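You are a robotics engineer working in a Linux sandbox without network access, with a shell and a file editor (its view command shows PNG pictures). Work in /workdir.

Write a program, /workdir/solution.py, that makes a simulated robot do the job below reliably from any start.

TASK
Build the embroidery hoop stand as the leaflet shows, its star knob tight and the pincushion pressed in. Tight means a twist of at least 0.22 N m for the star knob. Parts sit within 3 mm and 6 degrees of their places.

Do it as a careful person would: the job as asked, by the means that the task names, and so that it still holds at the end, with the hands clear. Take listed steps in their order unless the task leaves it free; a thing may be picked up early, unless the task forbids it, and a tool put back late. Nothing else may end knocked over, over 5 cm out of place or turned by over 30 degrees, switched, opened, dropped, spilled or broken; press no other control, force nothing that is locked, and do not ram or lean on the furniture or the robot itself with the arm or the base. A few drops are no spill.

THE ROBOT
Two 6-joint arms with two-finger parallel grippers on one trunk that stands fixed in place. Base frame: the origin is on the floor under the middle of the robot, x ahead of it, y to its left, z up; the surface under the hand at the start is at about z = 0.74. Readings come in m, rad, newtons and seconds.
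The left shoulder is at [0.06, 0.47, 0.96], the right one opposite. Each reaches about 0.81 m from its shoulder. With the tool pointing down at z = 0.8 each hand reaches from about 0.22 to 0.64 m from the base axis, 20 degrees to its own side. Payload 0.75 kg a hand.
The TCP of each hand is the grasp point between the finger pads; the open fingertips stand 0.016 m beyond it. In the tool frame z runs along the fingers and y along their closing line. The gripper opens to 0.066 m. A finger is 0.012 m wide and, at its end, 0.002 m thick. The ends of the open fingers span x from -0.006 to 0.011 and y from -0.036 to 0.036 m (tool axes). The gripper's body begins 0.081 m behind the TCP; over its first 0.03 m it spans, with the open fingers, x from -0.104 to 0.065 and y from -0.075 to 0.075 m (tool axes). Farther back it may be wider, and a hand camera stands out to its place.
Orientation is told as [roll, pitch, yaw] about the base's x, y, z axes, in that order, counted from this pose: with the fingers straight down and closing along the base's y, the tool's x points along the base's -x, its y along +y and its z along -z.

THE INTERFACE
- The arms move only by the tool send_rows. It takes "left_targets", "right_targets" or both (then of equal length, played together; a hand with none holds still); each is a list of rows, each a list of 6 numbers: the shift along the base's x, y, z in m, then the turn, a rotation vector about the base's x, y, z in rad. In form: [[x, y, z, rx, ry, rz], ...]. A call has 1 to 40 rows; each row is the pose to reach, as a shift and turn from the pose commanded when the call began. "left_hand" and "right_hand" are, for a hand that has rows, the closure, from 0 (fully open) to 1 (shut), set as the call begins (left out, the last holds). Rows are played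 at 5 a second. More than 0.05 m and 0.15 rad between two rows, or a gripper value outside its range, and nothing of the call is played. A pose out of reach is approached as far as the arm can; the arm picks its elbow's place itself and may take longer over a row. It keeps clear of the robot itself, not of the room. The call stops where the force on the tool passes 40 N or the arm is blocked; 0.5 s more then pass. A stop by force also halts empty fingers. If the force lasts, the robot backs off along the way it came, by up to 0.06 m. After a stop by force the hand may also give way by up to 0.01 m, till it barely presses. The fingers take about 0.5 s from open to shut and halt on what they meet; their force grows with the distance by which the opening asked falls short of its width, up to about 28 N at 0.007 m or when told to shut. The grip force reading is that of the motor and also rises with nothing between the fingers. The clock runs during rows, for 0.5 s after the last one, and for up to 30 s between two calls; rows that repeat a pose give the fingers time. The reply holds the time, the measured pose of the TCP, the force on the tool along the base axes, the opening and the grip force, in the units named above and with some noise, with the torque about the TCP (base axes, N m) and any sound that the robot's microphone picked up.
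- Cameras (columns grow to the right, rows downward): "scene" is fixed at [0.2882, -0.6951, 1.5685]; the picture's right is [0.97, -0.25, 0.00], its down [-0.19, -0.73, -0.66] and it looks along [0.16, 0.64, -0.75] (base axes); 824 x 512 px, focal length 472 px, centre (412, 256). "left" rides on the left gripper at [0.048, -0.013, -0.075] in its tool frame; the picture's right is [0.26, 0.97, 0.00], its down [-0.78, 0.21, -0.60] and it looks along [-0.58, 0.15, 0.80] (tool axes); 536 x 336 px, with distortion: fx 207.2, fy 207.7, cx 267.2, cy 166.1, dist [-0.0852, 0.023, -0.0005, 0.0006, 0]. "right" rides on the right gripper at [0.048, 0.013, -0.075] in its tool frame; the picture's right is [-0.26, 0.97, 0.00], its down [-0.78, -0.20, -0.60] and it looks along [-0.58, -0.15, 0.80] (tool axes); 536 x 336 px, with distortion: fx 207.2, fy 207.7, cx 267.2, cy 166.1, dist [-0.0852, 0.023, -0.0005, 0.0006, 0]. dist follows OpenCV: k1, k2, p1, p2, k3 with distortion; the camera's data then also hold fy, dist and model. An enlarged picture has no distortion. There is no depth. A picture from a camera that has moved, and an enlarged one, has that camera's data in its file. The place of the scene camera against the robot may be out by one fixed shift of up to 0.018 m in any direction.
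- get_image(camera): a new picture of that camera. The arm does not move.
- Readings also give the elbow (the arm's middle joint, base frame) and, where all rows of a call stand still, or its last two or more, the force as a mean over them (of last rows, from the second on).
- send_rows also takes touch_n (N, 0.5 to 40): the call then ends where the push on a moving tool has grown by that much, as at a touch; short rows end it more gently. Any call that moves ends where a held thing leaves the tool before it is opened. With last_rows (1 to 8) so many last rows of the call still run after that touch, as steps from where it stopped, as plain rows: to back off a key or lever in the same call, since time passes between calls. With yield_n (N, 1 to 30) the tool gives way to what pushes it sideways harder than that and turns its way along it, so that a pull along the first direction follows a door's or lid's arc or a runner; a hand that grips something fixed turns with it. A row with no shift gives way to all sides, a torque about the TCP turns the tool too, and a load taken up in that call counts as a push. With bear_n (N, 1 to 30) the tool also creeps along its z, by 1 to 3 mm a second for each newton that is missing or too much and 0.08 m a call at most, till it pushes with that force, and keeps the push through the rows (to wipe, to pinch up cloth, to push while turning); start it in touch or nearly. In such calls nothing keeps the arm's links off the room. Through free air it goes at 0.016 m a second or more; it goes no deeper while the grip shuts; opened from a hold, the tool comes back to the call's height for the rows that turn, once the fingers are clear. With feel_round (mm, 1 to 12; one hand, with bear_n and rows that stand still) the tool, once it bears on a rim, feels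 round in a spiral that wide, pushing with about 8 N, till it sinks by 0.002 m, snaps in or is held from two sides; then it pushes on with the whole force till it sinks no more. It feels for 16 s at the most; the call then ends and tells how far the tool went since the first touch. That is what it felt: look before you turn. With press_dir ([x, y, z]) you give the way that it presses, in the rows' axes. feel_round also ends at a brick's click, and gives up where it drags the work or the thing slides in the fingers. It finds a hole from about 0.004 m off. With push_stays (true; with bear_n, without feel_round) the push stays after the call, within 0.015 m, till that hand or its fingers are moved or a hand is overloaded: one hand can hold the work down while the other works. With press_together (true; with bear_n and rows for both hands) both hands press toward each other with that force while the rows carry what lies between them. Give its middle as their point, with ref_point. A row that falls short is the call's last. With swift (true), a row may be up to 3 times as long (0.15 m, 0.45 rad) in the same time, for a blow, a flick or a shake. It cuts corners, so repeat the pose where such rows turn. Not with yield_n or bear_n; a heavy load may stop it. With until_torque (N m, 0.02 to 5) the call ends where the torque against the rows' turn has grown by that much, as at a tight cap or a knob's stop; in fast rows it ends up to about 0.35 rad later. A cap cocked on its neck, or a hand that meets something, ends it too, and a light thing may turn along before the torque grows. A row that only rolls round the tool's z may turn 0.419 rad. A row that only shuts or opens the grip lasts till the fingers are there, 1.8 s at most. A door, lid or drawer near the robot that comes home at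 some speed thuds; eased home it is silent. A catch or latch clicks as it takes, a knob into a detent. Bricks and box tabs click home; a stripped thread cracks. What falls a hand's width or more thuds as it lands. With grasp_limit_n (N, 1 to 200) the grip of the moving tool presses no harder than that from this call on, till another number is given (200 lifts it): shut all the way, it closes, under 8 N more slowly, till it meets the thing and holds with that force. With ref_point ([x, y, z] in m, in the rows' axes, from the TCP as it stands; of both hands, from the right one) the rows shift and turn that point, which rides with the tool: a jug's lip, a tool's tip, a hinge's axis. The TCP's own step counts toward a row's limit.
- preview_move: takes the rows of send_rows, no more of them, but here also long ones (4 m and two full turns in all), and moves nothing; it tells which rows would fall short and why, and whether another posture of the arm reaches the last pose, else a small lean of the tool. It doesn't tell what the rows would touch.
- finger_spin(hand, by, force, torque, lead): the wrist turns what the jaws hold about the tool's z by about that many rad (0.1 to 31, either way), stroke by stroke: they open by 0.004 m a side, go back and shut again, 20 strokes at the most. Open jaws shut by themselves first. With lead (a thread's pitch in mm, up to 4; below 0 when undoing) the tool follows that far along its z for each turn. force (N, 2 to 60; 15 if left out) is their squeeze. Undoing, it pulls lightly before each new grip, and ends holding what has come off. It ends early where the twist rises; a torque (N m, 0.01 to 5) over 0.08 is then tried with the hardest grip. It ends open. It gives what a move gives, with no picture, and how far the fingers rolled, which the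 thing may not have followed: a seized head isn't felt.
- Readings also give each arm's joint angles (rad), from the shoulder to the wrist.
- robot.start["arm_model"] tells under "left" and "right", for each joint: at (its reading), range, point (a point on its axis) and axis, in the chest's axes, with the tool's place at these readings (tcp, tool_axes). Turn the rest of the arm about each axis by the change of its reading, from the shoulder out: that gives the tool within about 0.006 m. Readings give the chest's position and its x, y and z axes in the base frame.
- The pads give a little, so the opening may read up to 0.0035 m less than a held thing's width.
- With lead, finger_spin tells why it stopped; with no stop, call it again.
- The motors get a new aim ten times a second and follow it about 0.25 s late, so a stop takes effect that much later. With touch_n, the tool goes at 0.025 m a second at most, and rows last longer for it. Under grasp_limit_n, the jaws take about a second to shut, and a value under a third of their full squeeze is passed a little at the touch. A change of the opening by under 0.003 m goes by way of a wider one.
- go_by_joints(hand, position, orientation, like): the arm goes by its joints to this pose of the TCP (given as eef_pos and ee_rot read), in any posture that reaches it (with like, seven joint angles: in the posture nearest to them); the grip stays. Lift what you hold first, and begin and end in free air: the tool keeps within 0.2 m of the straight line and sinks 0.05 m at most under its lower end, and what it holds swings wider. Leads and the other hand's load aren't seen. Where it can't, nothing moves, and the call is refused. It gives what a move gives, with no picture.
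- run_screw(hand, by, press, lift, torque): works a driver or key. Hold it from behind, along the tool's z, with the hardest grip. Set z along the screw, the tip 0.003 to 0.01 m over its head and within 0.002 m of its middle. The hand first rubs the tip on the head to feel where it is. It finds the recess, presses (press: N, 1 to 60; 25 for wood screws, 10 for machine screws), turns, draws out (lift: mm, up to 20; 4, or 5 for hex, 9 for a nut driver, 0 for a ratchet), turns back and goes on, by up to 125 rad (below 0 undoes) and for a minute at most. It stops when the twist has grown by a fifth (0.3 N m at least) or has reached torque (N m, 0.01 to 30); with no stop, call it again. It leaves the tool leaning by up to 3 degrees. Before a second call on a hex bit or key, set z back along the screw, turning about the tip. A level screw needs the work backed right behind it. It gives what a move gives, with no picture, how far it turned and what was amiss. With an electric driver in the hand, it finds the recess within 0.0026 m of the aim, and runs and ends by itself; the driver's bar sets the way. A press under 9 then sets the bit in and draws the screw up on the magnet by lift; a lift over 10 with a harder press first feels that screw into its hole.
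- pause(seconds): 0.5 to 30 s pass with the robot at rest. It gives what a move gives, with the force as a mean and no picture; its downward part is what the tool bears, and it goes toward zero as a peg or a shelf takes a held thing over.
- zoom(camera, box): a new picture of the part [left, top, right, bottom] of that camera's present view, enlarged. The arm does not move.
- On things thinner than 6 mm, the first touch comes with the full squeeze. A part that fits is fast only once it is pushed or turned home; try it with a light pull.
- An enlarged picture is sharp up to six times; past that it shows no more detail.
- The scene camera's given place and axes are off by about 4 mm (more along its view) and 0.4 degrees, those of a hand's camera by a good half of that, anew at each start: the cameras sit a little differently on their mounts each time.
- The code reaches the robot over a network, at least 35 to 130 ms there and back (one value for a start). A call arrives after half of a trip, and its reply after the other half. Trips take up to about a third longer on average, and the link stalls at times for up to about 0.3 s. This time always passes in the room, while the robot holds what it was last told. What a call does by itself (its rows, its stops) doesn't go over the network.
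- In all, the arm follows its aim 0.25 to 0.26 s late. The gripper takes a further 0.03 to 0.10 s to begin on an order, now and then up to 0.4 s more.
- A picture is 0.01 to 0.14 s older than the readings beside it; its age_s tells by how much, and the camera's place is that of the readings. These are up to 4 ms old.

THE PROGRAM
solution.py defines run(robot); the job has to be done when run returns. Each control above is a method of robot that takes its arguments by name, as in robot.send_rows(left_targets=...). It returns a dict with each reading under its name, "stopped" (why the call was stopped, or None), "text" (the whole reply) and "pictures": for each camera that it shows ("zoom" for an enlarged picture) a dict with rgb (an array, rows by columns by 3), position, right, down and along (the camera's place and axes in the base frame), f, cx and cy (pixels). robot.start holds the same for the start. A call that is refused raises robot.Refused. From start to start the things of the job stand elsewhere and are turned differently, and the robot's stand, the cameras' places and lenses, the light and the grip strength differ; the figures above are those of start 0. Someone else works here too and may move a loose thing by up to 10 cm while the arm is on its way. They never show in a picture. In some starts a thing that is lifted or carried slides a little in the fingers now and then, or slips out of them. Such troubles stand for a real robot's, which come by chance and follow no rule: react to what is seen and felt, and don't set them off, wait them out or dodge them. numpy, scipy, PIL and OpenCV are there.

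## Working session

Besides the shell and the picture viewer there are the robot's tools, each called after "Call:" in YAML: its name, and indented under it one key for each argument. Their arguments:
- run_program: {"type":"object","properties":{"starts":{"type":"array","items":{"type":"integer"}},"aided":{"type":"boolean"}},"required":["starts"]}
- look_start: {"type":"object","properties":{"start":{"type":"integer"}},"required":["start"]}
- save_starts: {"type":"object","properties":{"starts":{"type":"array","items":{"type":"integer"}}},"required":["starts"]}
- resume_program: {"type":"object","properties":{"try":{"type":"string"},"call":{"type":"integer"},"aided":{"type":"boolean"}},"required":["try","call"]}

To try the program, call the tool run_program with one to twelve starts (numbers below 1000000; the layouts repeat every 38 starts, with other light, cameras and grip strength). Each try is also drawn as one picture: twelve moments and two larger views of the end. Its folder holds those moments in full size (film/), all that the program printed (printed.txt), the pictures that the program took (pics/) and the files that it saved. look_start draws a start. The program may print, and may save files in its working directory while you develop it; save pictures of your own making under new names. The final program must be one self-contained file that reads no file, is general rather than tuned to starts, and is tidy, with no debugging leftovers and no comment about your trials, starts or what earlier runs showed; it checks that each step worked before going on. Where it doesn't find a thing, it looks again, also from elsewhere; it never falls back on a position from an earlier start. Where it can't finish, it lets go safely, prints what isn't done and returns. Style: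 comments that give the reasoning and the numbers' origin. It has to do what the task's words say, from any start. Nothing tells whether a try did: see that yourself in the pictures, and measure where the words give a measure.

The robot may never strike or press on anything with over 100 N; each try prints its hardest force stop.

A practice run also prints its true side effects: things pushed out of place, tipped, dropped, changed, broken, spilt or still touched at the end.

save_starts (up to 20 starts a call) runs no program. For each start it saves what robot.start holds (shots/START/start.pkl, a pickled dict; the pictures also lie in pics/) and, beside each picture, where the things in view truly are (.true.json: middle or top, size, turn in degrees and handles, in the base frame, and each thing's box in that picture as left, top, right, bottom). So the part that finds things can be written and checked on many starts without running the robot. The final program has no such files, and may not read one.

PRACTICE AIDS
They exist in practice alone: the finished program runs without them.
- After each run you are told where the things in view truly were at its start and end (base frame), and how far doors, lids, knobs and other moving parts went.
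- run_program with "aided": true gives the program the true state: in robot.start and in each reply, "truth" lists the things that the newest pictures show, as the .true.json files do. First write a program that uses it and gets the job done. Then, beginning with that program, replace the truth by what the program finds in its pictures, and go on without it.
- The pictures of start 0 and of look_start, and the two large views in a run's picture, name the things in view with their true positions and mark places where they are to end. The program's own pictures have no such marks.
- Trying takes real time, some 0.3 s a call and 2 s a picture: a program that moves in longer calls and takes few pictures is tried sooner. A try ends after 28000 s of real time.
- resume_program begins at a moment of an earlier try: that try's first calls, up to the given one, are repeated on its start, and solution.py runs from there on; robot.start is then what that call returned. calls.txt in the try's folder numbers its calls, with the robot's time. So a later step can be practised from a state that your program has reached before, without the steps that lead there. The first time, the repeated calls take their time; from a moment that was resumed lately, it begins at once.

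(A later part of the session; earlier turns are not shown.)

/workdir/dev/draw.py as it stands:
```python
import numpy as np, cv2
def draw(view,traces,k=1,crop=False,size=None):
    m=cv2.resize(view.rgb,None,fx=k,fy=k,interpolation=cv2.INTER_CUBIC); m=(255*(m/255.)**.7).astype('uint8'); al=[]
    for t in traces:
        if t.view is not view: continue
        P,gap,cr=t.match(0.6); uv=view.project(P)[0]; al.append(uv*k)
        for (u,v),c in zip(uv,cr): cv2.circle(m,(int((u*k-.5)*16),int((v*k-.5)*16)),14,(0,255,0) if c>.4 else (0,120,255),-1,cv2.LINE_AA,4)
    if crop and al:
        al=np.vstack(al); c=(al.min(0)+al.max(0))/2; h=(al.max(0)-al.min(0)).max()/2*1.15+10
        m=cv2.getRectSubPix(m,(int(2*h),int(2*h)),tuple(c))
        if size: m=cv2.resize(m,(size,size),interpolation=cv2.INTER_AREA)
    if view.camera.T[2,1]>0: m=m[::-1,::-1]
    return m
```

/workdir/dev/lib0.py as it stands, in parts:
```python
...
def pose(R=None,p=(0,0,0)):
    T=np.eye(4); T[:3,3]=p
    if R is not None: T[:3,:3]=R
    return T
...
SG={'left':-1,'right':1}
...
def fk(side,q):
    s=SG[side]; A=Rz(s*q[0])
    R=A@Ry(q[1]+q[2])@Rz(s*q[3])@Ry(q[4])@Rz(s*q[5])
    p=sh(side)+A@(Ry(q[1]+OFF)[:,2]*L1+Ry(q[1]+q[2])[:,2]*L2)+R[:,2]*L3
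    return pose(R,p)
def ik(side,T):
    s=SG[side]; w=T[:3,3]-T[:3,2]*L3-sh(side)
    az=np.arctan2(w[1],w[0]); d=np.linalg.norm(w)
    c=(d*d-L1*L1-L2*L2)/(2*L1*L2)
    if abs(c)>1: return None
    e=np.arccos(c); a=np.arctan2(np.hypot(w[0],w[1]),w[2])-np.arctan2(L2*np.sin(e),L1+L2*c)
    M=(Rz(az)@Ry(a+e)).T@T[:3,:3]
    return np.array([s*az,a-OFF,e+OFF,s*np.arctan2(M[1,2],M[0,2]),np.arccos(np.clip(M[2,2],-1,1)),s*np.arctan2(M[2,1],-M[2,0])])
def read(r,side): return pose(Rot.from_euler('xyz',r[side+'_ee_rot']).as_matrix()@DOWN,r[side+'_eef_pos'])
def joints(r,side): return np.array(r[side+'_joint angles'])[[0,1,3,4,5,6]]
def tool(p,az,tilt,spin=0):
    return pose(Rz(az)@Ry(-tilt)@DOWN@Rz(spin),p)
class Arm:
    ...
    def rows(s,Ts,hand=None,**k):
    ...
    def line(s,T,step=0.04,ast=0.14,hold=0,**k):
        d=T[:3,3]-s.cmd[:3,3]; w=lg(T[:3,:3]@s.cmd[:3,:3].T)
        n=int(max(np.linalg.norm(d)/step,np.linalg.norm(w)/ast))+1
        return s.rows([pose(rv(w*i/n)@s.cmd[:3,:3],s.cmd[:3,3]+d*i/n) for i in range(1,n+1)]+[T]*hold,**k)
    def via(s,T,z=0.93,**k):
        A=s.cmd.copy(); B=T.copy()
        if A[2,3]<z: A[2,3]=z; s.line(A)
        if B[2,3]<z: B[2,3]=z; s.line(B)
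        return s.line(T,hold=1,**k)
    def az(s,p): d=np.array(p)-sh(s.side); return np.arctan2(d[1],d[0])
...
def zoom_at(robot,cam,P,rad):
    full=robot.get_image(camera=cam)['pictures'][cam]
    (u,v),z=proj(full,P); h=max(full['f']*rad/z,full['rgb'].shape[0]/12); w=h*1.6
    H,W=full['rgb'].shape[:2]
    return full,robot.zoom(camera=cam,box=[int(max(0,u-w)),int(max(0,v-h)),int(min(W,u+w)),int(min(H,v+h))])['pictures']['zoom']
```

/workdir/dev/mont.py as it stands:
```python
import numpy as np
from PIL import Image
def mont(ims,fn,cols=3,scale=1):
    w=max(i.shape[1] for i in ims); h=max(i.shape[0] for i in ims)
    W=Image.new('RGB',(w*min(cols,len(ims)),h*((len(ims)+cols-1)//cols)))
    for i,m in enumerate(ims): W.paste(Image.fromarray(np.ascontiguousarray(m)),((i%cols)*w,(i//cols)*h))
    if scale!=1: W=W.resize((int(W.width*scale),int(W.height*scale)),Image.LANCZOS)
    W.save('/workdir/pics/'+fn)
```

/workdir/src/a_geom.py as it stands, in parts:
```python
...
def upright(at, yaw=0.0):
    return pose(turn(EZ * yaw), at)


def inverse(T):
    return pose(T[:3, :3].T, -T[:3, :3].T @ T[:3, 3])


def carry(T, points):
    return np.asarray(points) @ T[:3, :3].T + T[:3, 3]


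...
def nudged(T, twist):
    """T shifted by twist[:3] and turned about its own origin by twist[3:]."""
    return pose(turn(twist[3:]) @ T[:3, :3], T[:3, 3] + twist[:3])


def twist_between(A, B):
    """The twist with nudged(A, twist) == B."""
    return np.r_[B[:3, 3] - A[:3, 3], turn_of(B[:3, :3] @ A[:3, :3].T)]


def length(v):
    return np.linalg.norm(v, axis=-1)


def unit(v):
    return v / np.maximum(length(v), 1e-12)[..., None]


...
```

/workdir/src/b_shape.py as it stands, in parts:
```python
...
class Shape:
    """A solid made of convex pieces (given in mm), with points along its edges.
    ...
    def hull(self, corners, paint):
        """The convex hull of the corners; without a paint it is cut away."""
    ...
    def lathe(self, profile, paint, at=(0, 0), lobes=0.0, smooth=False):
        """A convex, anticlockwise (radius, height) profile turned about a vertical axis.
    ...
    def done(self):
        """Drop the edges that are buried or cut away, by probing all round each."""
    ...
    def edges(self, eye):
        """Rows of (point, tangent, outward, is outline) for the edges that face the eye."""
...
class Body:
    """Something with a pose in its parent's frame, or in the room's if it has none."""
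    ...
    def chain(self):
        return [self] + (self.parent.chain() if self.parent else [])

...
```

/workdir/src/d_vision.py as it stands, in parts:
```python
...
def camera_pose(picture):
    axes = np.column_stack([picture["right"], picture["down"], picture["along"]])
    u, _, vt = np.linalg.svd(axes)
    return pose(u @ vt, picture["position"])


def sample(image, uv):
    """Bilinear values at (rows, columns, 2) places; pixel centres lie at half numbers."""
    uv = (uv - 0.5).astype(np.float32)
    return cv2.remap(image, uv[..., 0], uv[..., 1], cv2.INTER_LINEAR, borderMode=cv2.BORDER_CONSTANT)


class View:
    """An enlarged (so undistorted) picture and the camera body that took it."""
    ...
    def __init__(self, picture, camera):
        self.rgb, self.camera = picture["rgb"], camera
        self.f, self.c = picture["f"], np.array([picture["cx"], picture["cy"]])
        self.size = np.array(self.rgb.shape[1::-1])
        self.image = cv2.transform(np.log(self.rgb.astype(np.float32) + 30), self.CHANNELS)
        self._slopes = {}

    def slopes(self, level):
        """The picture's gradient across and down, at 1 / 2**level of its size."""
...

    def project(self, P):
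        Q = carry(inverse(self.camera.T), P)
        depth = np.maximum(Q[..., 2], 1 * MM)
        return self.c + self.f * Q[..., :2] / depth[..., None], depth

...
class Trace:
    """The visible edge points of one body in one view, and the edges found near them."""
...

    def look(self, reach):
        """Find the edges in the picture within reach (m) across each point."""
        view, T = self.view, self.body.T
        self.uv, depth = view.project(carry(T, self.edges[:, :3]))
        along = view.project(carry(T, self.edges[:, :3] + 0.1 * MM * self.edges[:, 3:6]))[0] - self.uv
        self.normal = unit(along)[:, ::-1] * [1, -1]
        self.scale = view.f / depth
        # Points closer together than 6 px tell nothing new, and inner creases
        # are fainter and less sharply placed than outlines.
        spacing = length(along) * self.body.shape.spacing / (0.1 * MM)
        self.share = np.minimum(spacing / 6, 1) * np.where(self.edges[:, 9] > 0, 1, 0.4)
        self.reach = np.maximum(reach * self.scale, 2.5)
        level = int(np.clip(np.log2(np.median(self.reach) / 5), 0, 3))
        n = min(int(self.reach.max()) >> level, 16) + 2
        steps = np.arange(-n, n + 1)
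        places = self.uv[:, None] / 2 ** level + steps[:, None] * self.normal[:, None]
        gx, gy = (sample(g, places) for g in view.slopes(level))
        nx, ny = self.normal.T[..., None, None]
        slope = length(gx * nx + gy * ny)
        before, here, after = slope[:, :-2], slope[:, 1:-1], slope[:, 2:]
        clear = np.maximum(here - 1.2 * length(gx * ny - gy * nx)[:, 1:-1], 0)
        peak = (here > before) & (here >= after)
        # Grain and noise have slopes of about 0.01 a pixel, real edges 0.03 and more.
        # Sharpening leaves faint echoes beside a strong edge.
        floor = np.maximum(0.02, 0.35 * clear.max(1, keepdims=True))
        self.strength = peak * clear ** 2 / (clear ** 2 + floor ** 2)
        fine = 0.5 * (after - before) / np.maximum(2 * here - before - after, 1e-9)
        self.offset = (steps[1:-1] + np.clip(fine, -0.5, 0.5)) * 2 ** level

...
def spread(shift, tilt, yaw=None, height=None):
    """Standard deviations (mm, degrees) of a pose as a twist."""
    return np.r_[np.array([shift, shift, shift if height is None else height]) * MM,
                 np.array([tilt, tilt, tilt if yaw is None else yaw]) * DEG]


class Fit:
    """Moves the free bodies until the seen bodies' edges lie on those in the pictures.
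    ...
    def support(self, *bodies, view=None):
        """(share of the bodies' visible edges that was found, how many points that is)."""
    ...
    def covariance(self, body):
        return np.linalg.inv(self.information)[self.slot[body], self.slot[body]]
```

View /workdir/pics/a.png

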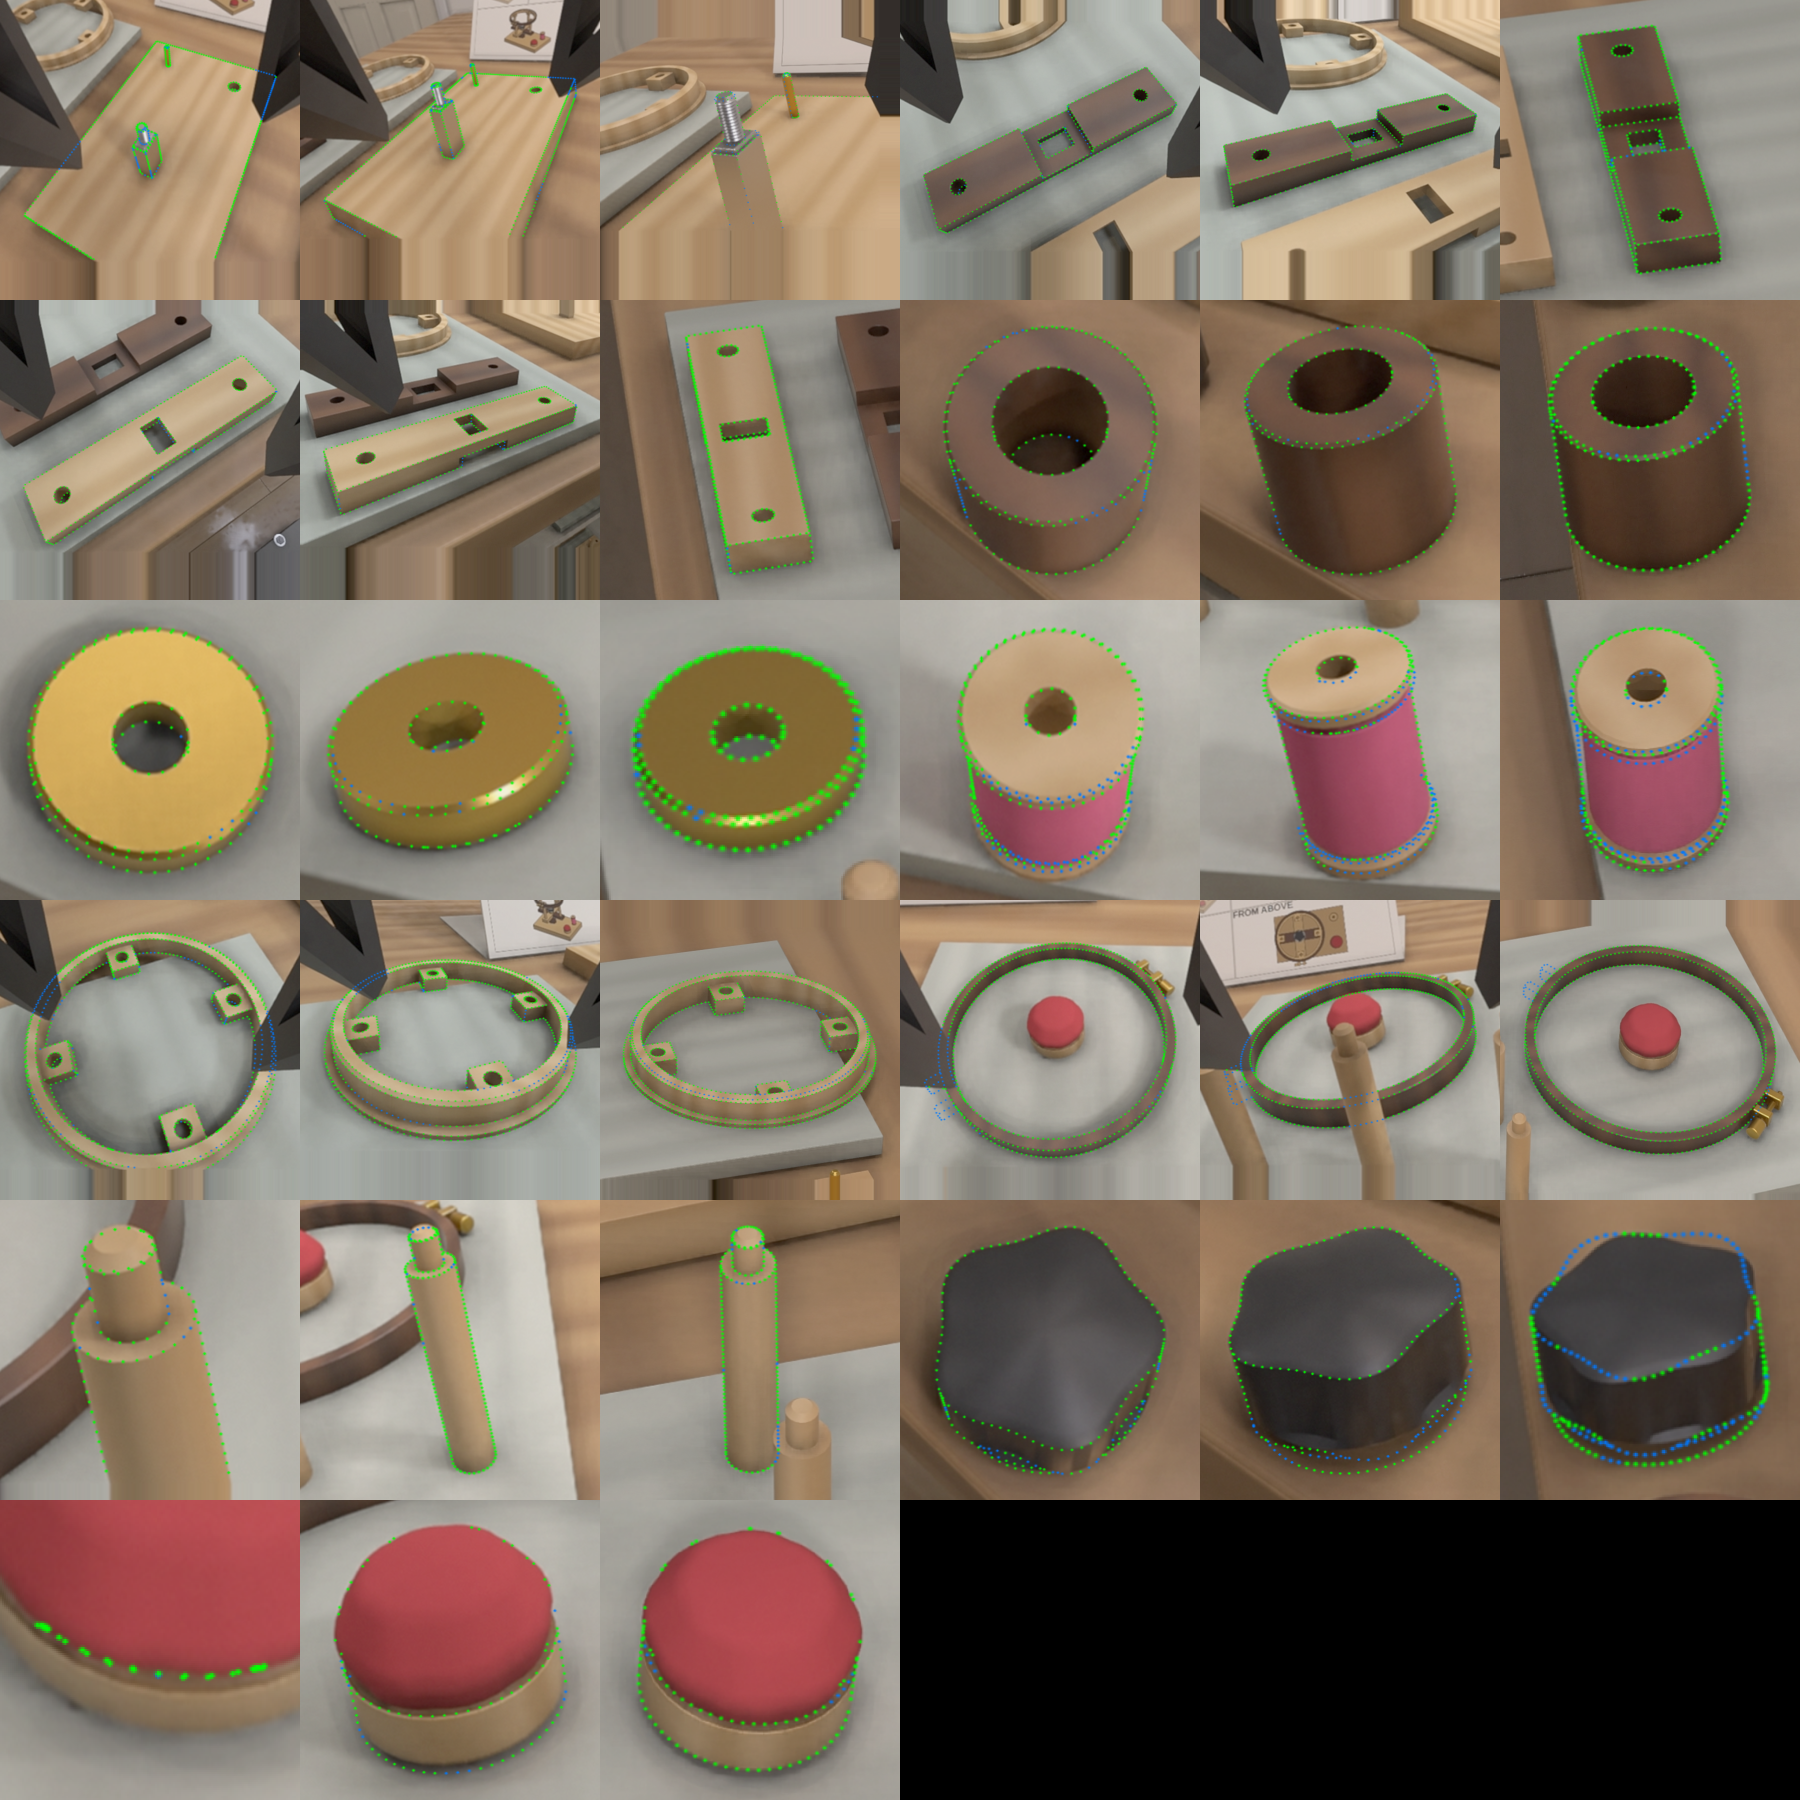

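```bash
cd /workdir
cat > dev/e3.py <<'EOF'
def run(robot):
    R,L=Arm(robot,'right'),Arm(robot,'left')
    out=[]; sc=[]
    park={'right':tool([0.25,-0.65,1.05],-0.6,0),'left':tool([0.25,0.65,1.05],0.6,0)}
    R.via(park['right']); L.via(park['left'])
    def scene():
      for t in robot.get_image(camera='scene')['truth']:
        if t['name'] in ('hoop stand base','hoop parts board','leg parts board'):
            f,z=zoom_at(robot,'scene',t['centre'],.16); sc.append(z)
    scene()
    truth=robot.get_image(camera='scene')['truth']
    rng=np.random.default_rng(1)
    def rec(a,kind,**k):
        out.append(dict(kind=kind,side=a.side,cmd=a.cmd,r={k:v for k,v in a.r.items() if k not in('pictures','text')},pic=robot.zoom(camera=a.side,box=[90,0,446,222] if kind=='hyst' else [0,0,536,336])['pictures']['zoom'],**k))
    for a in (R,L):
        s=-SG[a.side]; n=0
        while n<22:
            p=[rng.uniform(.3,.52),s*rng.uniform(-.02,.38),rng.uniform(.89,.98)]
            T=tool(p,a.az(p)+rng.uniform(-.6,.6),rng.uniform(-.2,.6),rng.uniform(-1.3,1.3)); q=ik(a.side,T)
            if q is None or q[2]<0.5: continue
            a.line(T,hold=2); rec(a,'rand'); n+=1
        if a is R:
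            p=[.43,-.08,.9]; T=tool(p,a.az(p),.25); a.line(T,hold=2); q0=ik(a.side,T)
            amp=np.array([.014,.035,.035,.04,.04,.04])
            for x in list(np.arange(0,1.01,.125))+list(np.arange(.875,-1.01,-.125))+list(np.arange(-.875,.6,.125)):
                a.rows([fk(a.side,q0+amp*x*[1,1,-1,1,1,1])]); rec(a,'hyst')
        a.via(park[a.side])
    scene()
    pickle.dump((truth,sc,out),open('d.pkl','wb'))
EOF
cat dev/lib0.py dev/e3.py > solution.py; df -h /workdir | tail -1
```

```text
/dev/vda        252G  1.7G   80G   3% /
```

Call:
run_program:
  starts: [2,16]
  aided: true

```text
start 2: the program ran to its end; ended at 170 s after 176 calls; force stops 0; side effects: none; picture: runs/007_start2/film.png
truly, at the start (base frame, m): hoop stand base middle [0.568, -0.073, 0.785], turned -123.0 degrees; round column middle [0.368, 0.0, 0.758], turned 169.0 degrees; dark cross arm middle [0.482, 0.21, 0.763], turned -92.0 degrees; pale cross arm middle [0.413, 0.238, 0.763], turned 95.0 degrees; thick washer middle [0.406, -0.307, 0.759], turned 166.0 degrees; rose cotton spool middle [0.378, -0.462, 0.76], turned -83.0 degrees; lugged inner hoop middle [0.597, 0.177, 0.764], turned 86.0 degrees; dark outer hoop middle [0.605, -0.353, 0.763], turned -141.0 degrees; hoop leg middle [0.487, -0.258, 0.791], turned -90.0 degrees; hoop leg middle [0.486, -0.318, 0.791], turned -90.0 degrees; hoop leg middle [0.486, -0.378, 0.791], turned -90.0 degrees; hoop leg middle [0.485, -0.438, 0.791], turned -90.0 degrees; star knob middle [0.392, -0.086, 0.751], turned -6.0 degrees; pincushion middle [0.601, -0.349, 0.768], turned -90.0 degrees; hoop parts board middle [0.547, 0.208, 0.748], turned -92.0 degrees; leg parts board middle [0.546, -0.348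, 0.755], turned -90.0 degrees
truly, at the end (base frame, m): hoop stand base middle [0.568, -0.073, 0.785], turned -123.0 degrees; round column middle [0.368, 0.0, 0.758], turned 169.0 degrees; dark cross arm middle [0.482, 0.21, 0.763], turned -92.0 degrees; pale cross arm middle [0.413, 0.238, 0.763], turned 95.0 degrees; thick washer middle [0.406, -0.307, 0.759], turned 166.0 degrees; rose cotton spool middle [0.378, -0.462, 0.76], turned -83.0 degrees; lugged inner hoop middle [0.597, 0.177, 0.764], turned 86.0 degrees; dark outer hoop middle [0.605, -0.353, 0.763], turned -141.0 degrees; hoop leg middle [0.487, -0.258, 0.791], turned -90.0 degrees; hoop leg middle [0.486, -0.318, 0.791], turned -90.0 degrees; hoop leg middle [0.486, -0.378, 0.791], turned -90.0 degrees; hoop leg middle [0.485, -0.438, 0.791], turned -90.0 degrees; star knob middle [0.392, -0.086, 0.751], turned -6.0 degrees; pincushion middle [0.601, -0.349, 0.768], turned -90.0 degrees

start 16: the program ran to its end; ended at 183 s after 178 calls; force stops 0; side effects: none; picture: runs/007_start16/film.png
truly, at the start (base frame, m): hoop stand base middle [0.5, -0.02, 0.785], turned -95.0 degrees; round column middle [0.629, -0.031, 0.758], turned 139.0 degrees; dark cross arm middle [0.454, 0.212, 0.763], turned -92.0 degrees; pale cross arm middle [0.392, 0.336, 0.763], turned -91.0 degrees; thick washer middle [0.34, 0.077, 0.743], turned -109.0 degrees; rose cotton spool middle [0.465, -0.461, 0.76], turned -110.0 degrees; lugged inner hoop middle [0.586, 0.262, 0.764], turned -88.0 degrees; dark outer hoop middle [0.554, -0.299, 0.763], turned -140.0 degrees; hoop leg middle [0.435, -0.205, 0.791], turned -90.0 degrees; hoop leg middle [0.435, -0.265, 0.791],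 turned -90.0 degrees; hoop leg middle [0.435, -0.325, 0.791], turned -90.0 degrees; hoop leg middle [0.435, -0.385, 0.791], turned -90.0 degrees; star knob middle [0.372, -0.134, 0.751], turned 7.0 degrees; pincushion middle [0.392, -0.477, 0.761], turned -113.0 degrees; hoop parts board middle [0.524, 0.26, 0.748], turned -88.0 degrees
truly, at the end (base frame, m): hoop stand base middle [0.5, -0.02, 0.785], turned -95.0 degrees; round column middle [0.629, -0.031, 0.758], turned 139.0 degrees; dark cross arm middle [0.454, 0.212, 0.763], turned -92.0 degrees; pale cross arm middle [0.392, 0.336, 0.763], turned -91.0 degrees; thick washer middle [0.34, 0.077, 0.743], turned -109.0 degrees; rose cotton spool middle [0.465, -0.461, 0.76], turned -110.0 degrees; lugged inner hoop middle [0.586, 0.262, 0.764], turned -88.0 degrees; dark outer hoop middle [0.554, -0.299, 0.763], turned -140.0 degrees; hoop leg middle [0.435, -0.205, 0.791], turned -90.0 degrees; hoop leg middle [0.435, -0.265, 0.791], turned -90.0 degrees; hoop leg middle [0.435, -0.325, 0.791], turned -90.0 degrees; hoop leg middle [0.435, -0.385, 0.791], turned -90.0 degrees; star knob middle [0.372, -0.134, 0.751], turned 7.0 degrees; pincushion middle [0.392, -0.477, 0.761], turned -113.0 degrees; hoop parts board middle [0.524, 0.26, 0.748], turned -88.0 degrees
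```

```bash
cd /workdir; cat > src/c_parts.py <<'EOF'
# ---------------------------------------------------------------- the kit and the gripper
# All sizes are in mm, measured from enlarged pictures. A part's origin is the
# middle of its underside, with z up as it sits in the finished stand.

POST, PIN, SOCKET = (-35, 0), (83, 42), (82, -38)  # places on the base
LEG_CIRCLE = 60  # radius on which the four legs stand


def base_shape():
    return (Shape(3).box((-115, 115), (-75, 75), (0, 21.5), "wood")
            .box((-44, -26), (-6, 6), (21.5, 69), "steel")
            .box((-43.3, -26.7), (-5.3, 5.3), (69, 70.5), "steel")
            .rod(3.85, 70.5, 89.5, "steel", at=POST, bevel=(0, 1))
            .rod(2.35, 21.5, 51.5, "brass", at=PIN, bevel=(0, 1))
            .rod(6.5, 10, 21.5, None, at=SOCKET).done())


def cross_arm_shape(paint, notch, web, slot):
    shape = Shape(2.5).box((-76, 76), (-16, 16), (0, 14), paint).box((-16.45, 16.45), (-16, 16), notch, None)
    shape.box((-slot[0], slot[0]), (-slot[1], slot[1]), web, None)
    for x in (-LEG_CIRCLE, LEG_CIRCLE):
        shape.rod(4.3, 0, 14, None, at=(x, 0))
    return shape.done()


def inner_hoop_shape():
    shape = Shape(3).rod(76, 3, 17, "wood", bore=69, bevel=(0, 1.5)).rod(80.5, 0, 3, "wood", bore=69)
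    for k in (1, -1):
        shape.box((50 * k, 72 * k), (-10, 10), (0, 12), "wood").rod(4.7, 0, 12, None, at=(k * LEG_CIRCLE, 0))
        shape.box((-10, 10), (50 * k, 72 * k), (0, 12), "wood").rod(4.7, 0, 12, None, at=(0, k * LEG_CIRCLE))
    return shape.done()


def outer_hoop_shape():
    shape = Shape(3).rod(83, 0, 14, "dark", bore=76.7)
    for k in (1, -1):
        shape.box((5 * k, 11 * k), (-94, -81), (2, 12), "brass")
    return shape.done()


def knob_shape():
    return (Shape(1.5).lathe([(0, 8), (17.7, 8), (17.7, 22), (0, 22)], "black", lobes=1.3)
            .rod(19, 6, 8, "black", bevel=(1, 0)).rod(9, 0, 6, "black").done())


def cushion_shape():
    dome = [(0, 23), (18.5, 23), (19.8, 25), (20.2, 27), (19.7, 30), (18.2, 33), (16.3, 36), (14, 38.7),
            (11.5, 40.7), (8, 42.2), (4, 42.9), (0, 43)]
    return (Shape(2).rod(6.3, 0, 10, "wood", bevel=(1, 0)).rod(20, 10, 23, "wood", bevel=(0.4, 0.4))
            .lathe(dome, "red", smooth=True).done())


def spool_shape():
    return (Shape(1.5).rod(12.7, 0, 3, "wood", bore=3.3, bevel=(0.4, 0.4)).rod(10, 3, 37, "rose", bore=3.3)
            .rod(12, 4, 36, "rose", bore=3.3).rod(12.7, 37, 40, "wood", bore=3.3, bevel=(0.4, 0.4)).done())


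def leg_shape():
    return (Shape(1.5).rod(4, 0, 11, "wood", bevel=(1, 0)).rod(7, 11, 82, "wood")
            .rod(4, 82, 92, "wood", bevel=(0, 1)).done())


SHAPES = {
    "base": base_shape(),
    "board": Shape(5).box((-120, 120), (-150, 150), (0, 16), "green").done(),
    "spool": spool_shape(),
    "pincushion": cushion_shape(),
    "column": Shape(2).rod(20.3, 0, 36, "dark", bore=11, bevel=(0.6, 0.6)).done(),
    "dark arm": cross_arm_shape("dark", notch=(7, 14), web=(0, 7), slot=(9.45, 6.45)),
    "pale arm": cross_arm_shape("wood", notch=(0, 7), web=(7, 14), slot=(6.45, 9.45)),
    "washer": Shape(1.5).rod(13.6, 0, 6, "brass", bore=4.25, bevel=(0.6, 0.6)).done(),
    "knob": knob_shape(),
    "leg": leg_shape(),
    "inner hoop": inner_hoop_shape(),
    "outer hoop": outer_hoop_shape(),
}


def finger_shape(side):
    """One finger in the tool's axes, with its pad at y = 0."""
    sections = [(16, -4.5, 4.5, 0, 1.5), (-42, -20, 28, 2.5, 21), (-52, -21, 28, 3, 22), (-58, -16, 20, 3, 22)]
    corners = [(x, side * y, z) for z, x0, x1, y0, y1 in sections for x in (x0, x1) for y in (y0, y1)]
    return Shape(2).hull(corners, "black").box((-16, 20), (3 * side, 22 * side), (-81, -58), "black").done()


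FINGERS = {side: finger_shape(side) for side in (1, -1)}


EOF
python3 - <<'EOF'
s=open('/workdir/src/d_vision.py').read()
s=s.replace("        self._slopes = {}\n","        self._slopes, self._fields = {}, []\n")
s=s.replace("    def project(self, P):",'''    def field(self, level):
        """Edge directions (as doubled angles), smeared over about 2**level pixels."""
        if not self._fields:
            gx, gy = self.slopes(0)
            power = (gx * gx + gy * gy).sum(2, keepdims=True) + 0.02 ** 2
            self._fields.append(np.dstack([(gx * gx - gy * gy).sum(2), 2 * (gx * gy).sum(2)]) / power)
        while len(self._fields) <= level:
            w, h = self.size >> len(self._fields)
            blurred = cv2.GaussianBlur(self._fields[-1], (0, 0), 1.4)[:2 * h, :2 * w]
            self._fields.append(1.6 * cv2.resize(blurred, (w, h), interpolation=cv2.INTER_AREA))
        return self._fields[level]

    def agreement(self, uv, normal, blur):
        """How well edges with these normals agree with the picture within blur pixels of uv."""
        level = int(np.clip(np.log2(blur) + 0.5, 0, 5))
        found = sample(self.field(level), uv / 2 ** level)
        nx, ny = normal[..., 0], normal[..., 1]
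        return np.clip(found[..., 0] * (nx * nx - ny * ny) + found[..., 1] * 2 * nx * ny, -0.3, 1)

    def project(self, P):''')
old=s[s.index("    def look(self, reach):"):s.index("        self.reach = np.maximum")]
new='''        self.locate()

    def locate(self):
        view, T = self.view, self.body.T
        self.uv, depth = view.project(carry(T, self.edges[:, :3]))
        along = view.project(carry(T, self.edges[:, :3] + 0.1 * MM * self.edges[:, 3:6]))[0] - self.uv
        self.normal = unit(along)[:, ::-1] * [1, -1]
        self.scale = view.f / depth
        # Points closer together than 6 px tell nothing new, and inner creases
        # are fainter and less sharply placed than outlines.
        spacing = length(along) * self.body.shape.spacing / (0.1 * MM)
        self.share = np.minimum(spacing / 6, 1) * np.where(self.edges[:, 9] > 0, 1, 0.4)

    def look(self, reach):
        """Find the edges in the picture within reach (m) across each point."""
        view = self.view
        self.locate()
'''
s=s.replace("\n"+old,new)
s+='''def search(views, seen, body, sigma, blockers=(), blurs=(3, 3, 1.5, 1.5, 0.8)):
    """Move one body to where the seen edges agree best with the pictures.

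    Fit only finds the nearest agreement; this tries poses all over the spread
    sigma and breeds the best of them, looking ever more sharply (blurs, mm).
    """
    axes = body.parent.T[:3, :3] if body.parent else np.eye(3)
    groups = []
    for view, other in itertools.product(views, seen):
        sign = (body in other.chain()) - (body in view.camera.chain())
        trace = Trace(view, other, blockers) if sign else None
        if trace and len(trace.edges) > 3:
            every = len(trace.edges) // 120 + 1
            P = carry(other.T, trace.edges[::every, :3])
            motions = [np.broadcast_to(a, P.shape) for a in axes.T] + [np.cross(a, P - body.T[:3, 3]) for a in axes.T]
            uv = trace.uv[::every]
            J = np.array([(view.project(P + sign * 1e-5 * m)[0] - uv).ravel() * 1e5 for m in motions])
            groups.append((view, uv, J, trace.normal[::every], trace.share[::every] * every, np.median(trace.scale)))
    if not groups:
        return
    total = sum(group[4].sum() for group in groups)
    rng = np.random.default_rng(0)
    tries = rng.normal(size=(2500, 6)) * rng.uniform(0, 1.3, (2500, 1))
    for blur in blurs:
        merit = sum(view.agreement(uv + (tries * sigma @ J).reshape(len(tries), -1, 2), normal, blur * MM * scale)
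                    @ share for view, uv, J, normal, share, scale in groups) / total
        best = tries[np.argsort(0.003 * (tries ** 2).sum(1) - merit)[:40]]
        a, b, c = rng.integers(len(best), size=(3, 800))
        size = rng.uniform(0, 0.6, (800, 1))
        tries = np.vstack([best, best[a] + size * (best[b] - best[c] + 0.15 * blur * rng.normal(size=(800, 6)))])
    body.local = nudged(body.local, best[0] * sigma)


'''
open('/workdir/src/d_vision.py','w').write(s)
EOF
cat > dev/common.py <<'EOF'
import pickle,sys,time,inspect,glob,os
for f in sorted(glob.glob('/workdir/src/*.py')): exec(compile(open(f).read(),f,'exec'))
from mont import mont; from draw import draw
np.set_printoptions(precision=2,suppress=True,linewidth=200)
KIND={'hoop stand base':'base','round column':'column','dark cross arm':'dark arm','pale cross arm':'pale arm','thick washer':'washer','rose cotton spool':'spool','lugged inner hoop':'inner hoop','dark outer hoop':'outer hoop','hoop leg':'leg','star knob':'knob','pincushion':'pincushion','hoop parts board':'board','leg parts board':'board'}
def true_body(t):
    T=upright([t['centre'][0],t['centre'][1],t['foot_top_z'][0]],t['yaw']*DEG)
    if t['name']=='dark outer hoop': T=T@upright([0,-5.5*MM,0],np.pi)
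    return Body(KIND[t['name']],SHAPES[KIND[t['name']]],T)
EOF
cat > dev/cal2.py <<'EOF'
from common import *
import lib0
res={}
for s in (2,16):
    truth,sc,out=pickle.load(open(f'../runs/007_start{s}/d.pkl','rb'))
    B=[true_body(t) for t in truth if t['name'] in KIND]
    cam=Body('scene',local=camera_pose(sc[0])); V=[View(p,cam) for p in sc[:len(sc)//2]]
    c0=cam.local
    search(V,B,cam,spread(10,.4)); F=Fit(V,B,{cam:spread(12,.5)},B)
    F=Fit(V,B,{cam:spread(12,.5)}|{b:spread(.4,.05,.4,.2) for b in B},B,reaches=(2,1,.6))
    print(s,twist_between(c0,cam.local)/spread(1,1),[(b.name[:4],round(float(F.support(b)[0]),2)) for b in B])
    ims=[];rows=[]
    for x in out:
        side=x['side']; Tr=lib0.read(x['r'],side); hand=Body('h',local=Tr); c=Body('c',local=inverse(Tr)@camera_pose(x['pic']),parent=hand)
        fs=[Body('f',FINGERS[k],pose(at=[0,k*.033,0]),hand,1.5*MM) for k in (1,-1)]
        v=View(x['pic'],c); t0=time.time()
        search([v],B,hand,spread(5,3),fs,blurs=(8,8,4,4,2)); F=Fit([v],B,{hand:spread(10,5)},fs+B)
        tw=twist_between(Tr,hand.local); sup=F.support(*B)
        rows.append(dict(kind=x['kind'],side=side,Tr=Tr,C=c.T,Cr=camera_pose(x['pic']),mount=c.local,cmd=x['cmd'],r=x['r'],sup=sup,tw=tw,cov=F.covariance(hand)))
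        if x['kind']=='rand' and len(rows)%4==0: print(side,lib0.joints(x['r'],side),tw/spread(1,1),'%.2f %d'%sup,'%.1fs'%(time.time()-t0))
        ims.append(draw(v,F.traces))
    res[s]=rows
pickle.dump(res,open('cal2.pkl','wb'))
EOF
cd dev; python3 cal2.py
```

```text
2 [12.2186  3.157  -3.1296  0.0123  0.3018 -0.2062] [('base', 0.68), ('colu', 0.78), ('dark', 0.78), ('pale', 0.78), ('wash', 0.0), ('spoo', 0.0), ('inne', 0.8), ('oute', 0.85), ('leg', 0.77), ('leg', 0.75), ('leg', 0.0), ('leg', 0.0), ('knob', 0.5), ('pinc', 0.0)]
right [ 0.958  0.309  1.513 -0.073  1.143  1.562] [-5.2958  0.9495  2.043   1.0604  0.1181  1.2248] 0.72 287 0.3s
right [0.808 0.485 1.218 0.007 1.236 0.646] [-4.6032 -1.6709  2.8241  0.8986  0.2497  1.2498] 0.70 291 0.3s
right [ 0.695  0.145  1.724 -0.017  1.36  -0.597] [-1.2483 -4.0374  4.0849  0.8107  0.5911  1.0947] 0.71 359 0.3s
right [ 0.668 -0.079  2.171  0.178  0.77  -0.628] [-1.8443 -5.9171  2.5324  0.485  -0.0914  0.8266] 0.68 297 0.3s
right [ 0.998  0.452  1.424 -0.002  1.218  0.421] [-3.7181 -3.9472  3.3798  1.0274  0.6191  1.1491] 0.68 241 0.2s
left [ 0.508  0.077  1.988 -0.106  0.876  1.332] [ 3.5586  2.3789  4.3129 -1.4511  1.3364  2.0888] 0.69 196 0.1s
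left [ 0.271 -0.323  2.274  0.112  0.892  0.019] [-0.3776 -2.3975  5.5626 -1.122   0.1968  2.0598] 0.63 148 0.2s
left [ 0.518  0.129  1.998  0.03   0.932 -0.042] [ 1.367  -3.0605  3.5981 -0.7765  0.5399  2.0166] 0.62 178 0.2s
left [ 1.021  0.534  1.164  0.026  1.548 -1.096] [-4.2296 -4.8452  4.6548  0.3321  0.7567  1.4845] 0.67 76 0.2s
left [ 0.761  0.328  1.623 -0.426  1.121 -3.06 ] [-3.1207  2.395   0.2907 -0.6269  0.4411  1.9392] 0.79 179 0.1s
left [ 0.787  1.093  0.342 -0.602  1.412 -2.805] [-1.9317  4.619  -2.782  -1.1908  1.0285  1.1908] 0.72 323 0.2s
16 [ 4.1047 -4.1515 -1.0961  0.0515  0.4756  0.0535] [('base', 0.8), ('colu', 0.76), ('dark', 0.82), ('pale', 0.77), ('wash', 0.8), ('spoo', 0.0), ('inne', 0.78), ('oute', 0.88), ('leg', 0.77), ('leg', 0.79), ('leg', 0.0), ('leg', 0.0), ('knob', 0.47), ('pinc', 0.0)]
right [ 0.956  0.304  1.52  -0.066  1.145  1.557] [-1.5373  8.1811 -0.4289 -0.3691 -3.0484  3.4754] 0.70 205 0.2s
right [0.805 0.483 1.216 0.012 1.237 0.646] [ 0.4997  6.3435 -0.4316 -1.052  -3.0531  3.0496] 0.68 303 0.3s
right [ 0.698  0.15   1.717 -0.019  1.367 -0.595] [ 2.3097  3.9377 -1.8897 -1.057  -2.9159  3.5907] 0.68 319 0.4s
right [ 0.661 -0.079  2.168  0.183  0.782 -0.639] [ 1.5909  4.7052 -0.131  -1.4498 -3.2009  3.7867] 0.68 292 0.3s
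right [0.995 0.449 1.431 0.003 1.22  0.417] [ 0.4425  5.4943 -0.6645  0.04   -2.7934  3.6905] 0.65 243 0.2s
left [ 0.499  0.079  1.993 -0.112  0.869  1.333] [-2.1153 -3.1315  1.4216 -2.1308  1.1733 -0.3889] 0.74 222 0.1s
left [ 0.276 -0.326  2.281  0.105  0.888  0.037] [-5.3764 -5.4066  2.1003 -1.2108 -0.428  -0.3168] 0.66 196 0.2s
left [ 0.515  0.124  2.004  0.03   0.929 -0.04 ] [-3.5684 -2.4129  1.9963 -1.8856  0.815  -0.3   ] 0.67 227 0.2s
left [ 1.021  0.527  1.178  0.024  1.539 -1.098] [-0.1365  0.632   4.3098 -1.8637  2.7107 -1.0006] 0.73 116 0.1s
left [ 0.763  0.326  1.632 -0.431  1.114 -3.054] [-0.4115 -0.2618 -1.0696 -1.765   1.9486 -0.6219] 0.75 260 0.1s
left [ 0.791  1.061  0.414 -0.613  1.381 -2.777] [ 1.4398  2.0676 -1.2654 -0.9707  2.1699 -1.3346] 0.71 260 0.2s
```

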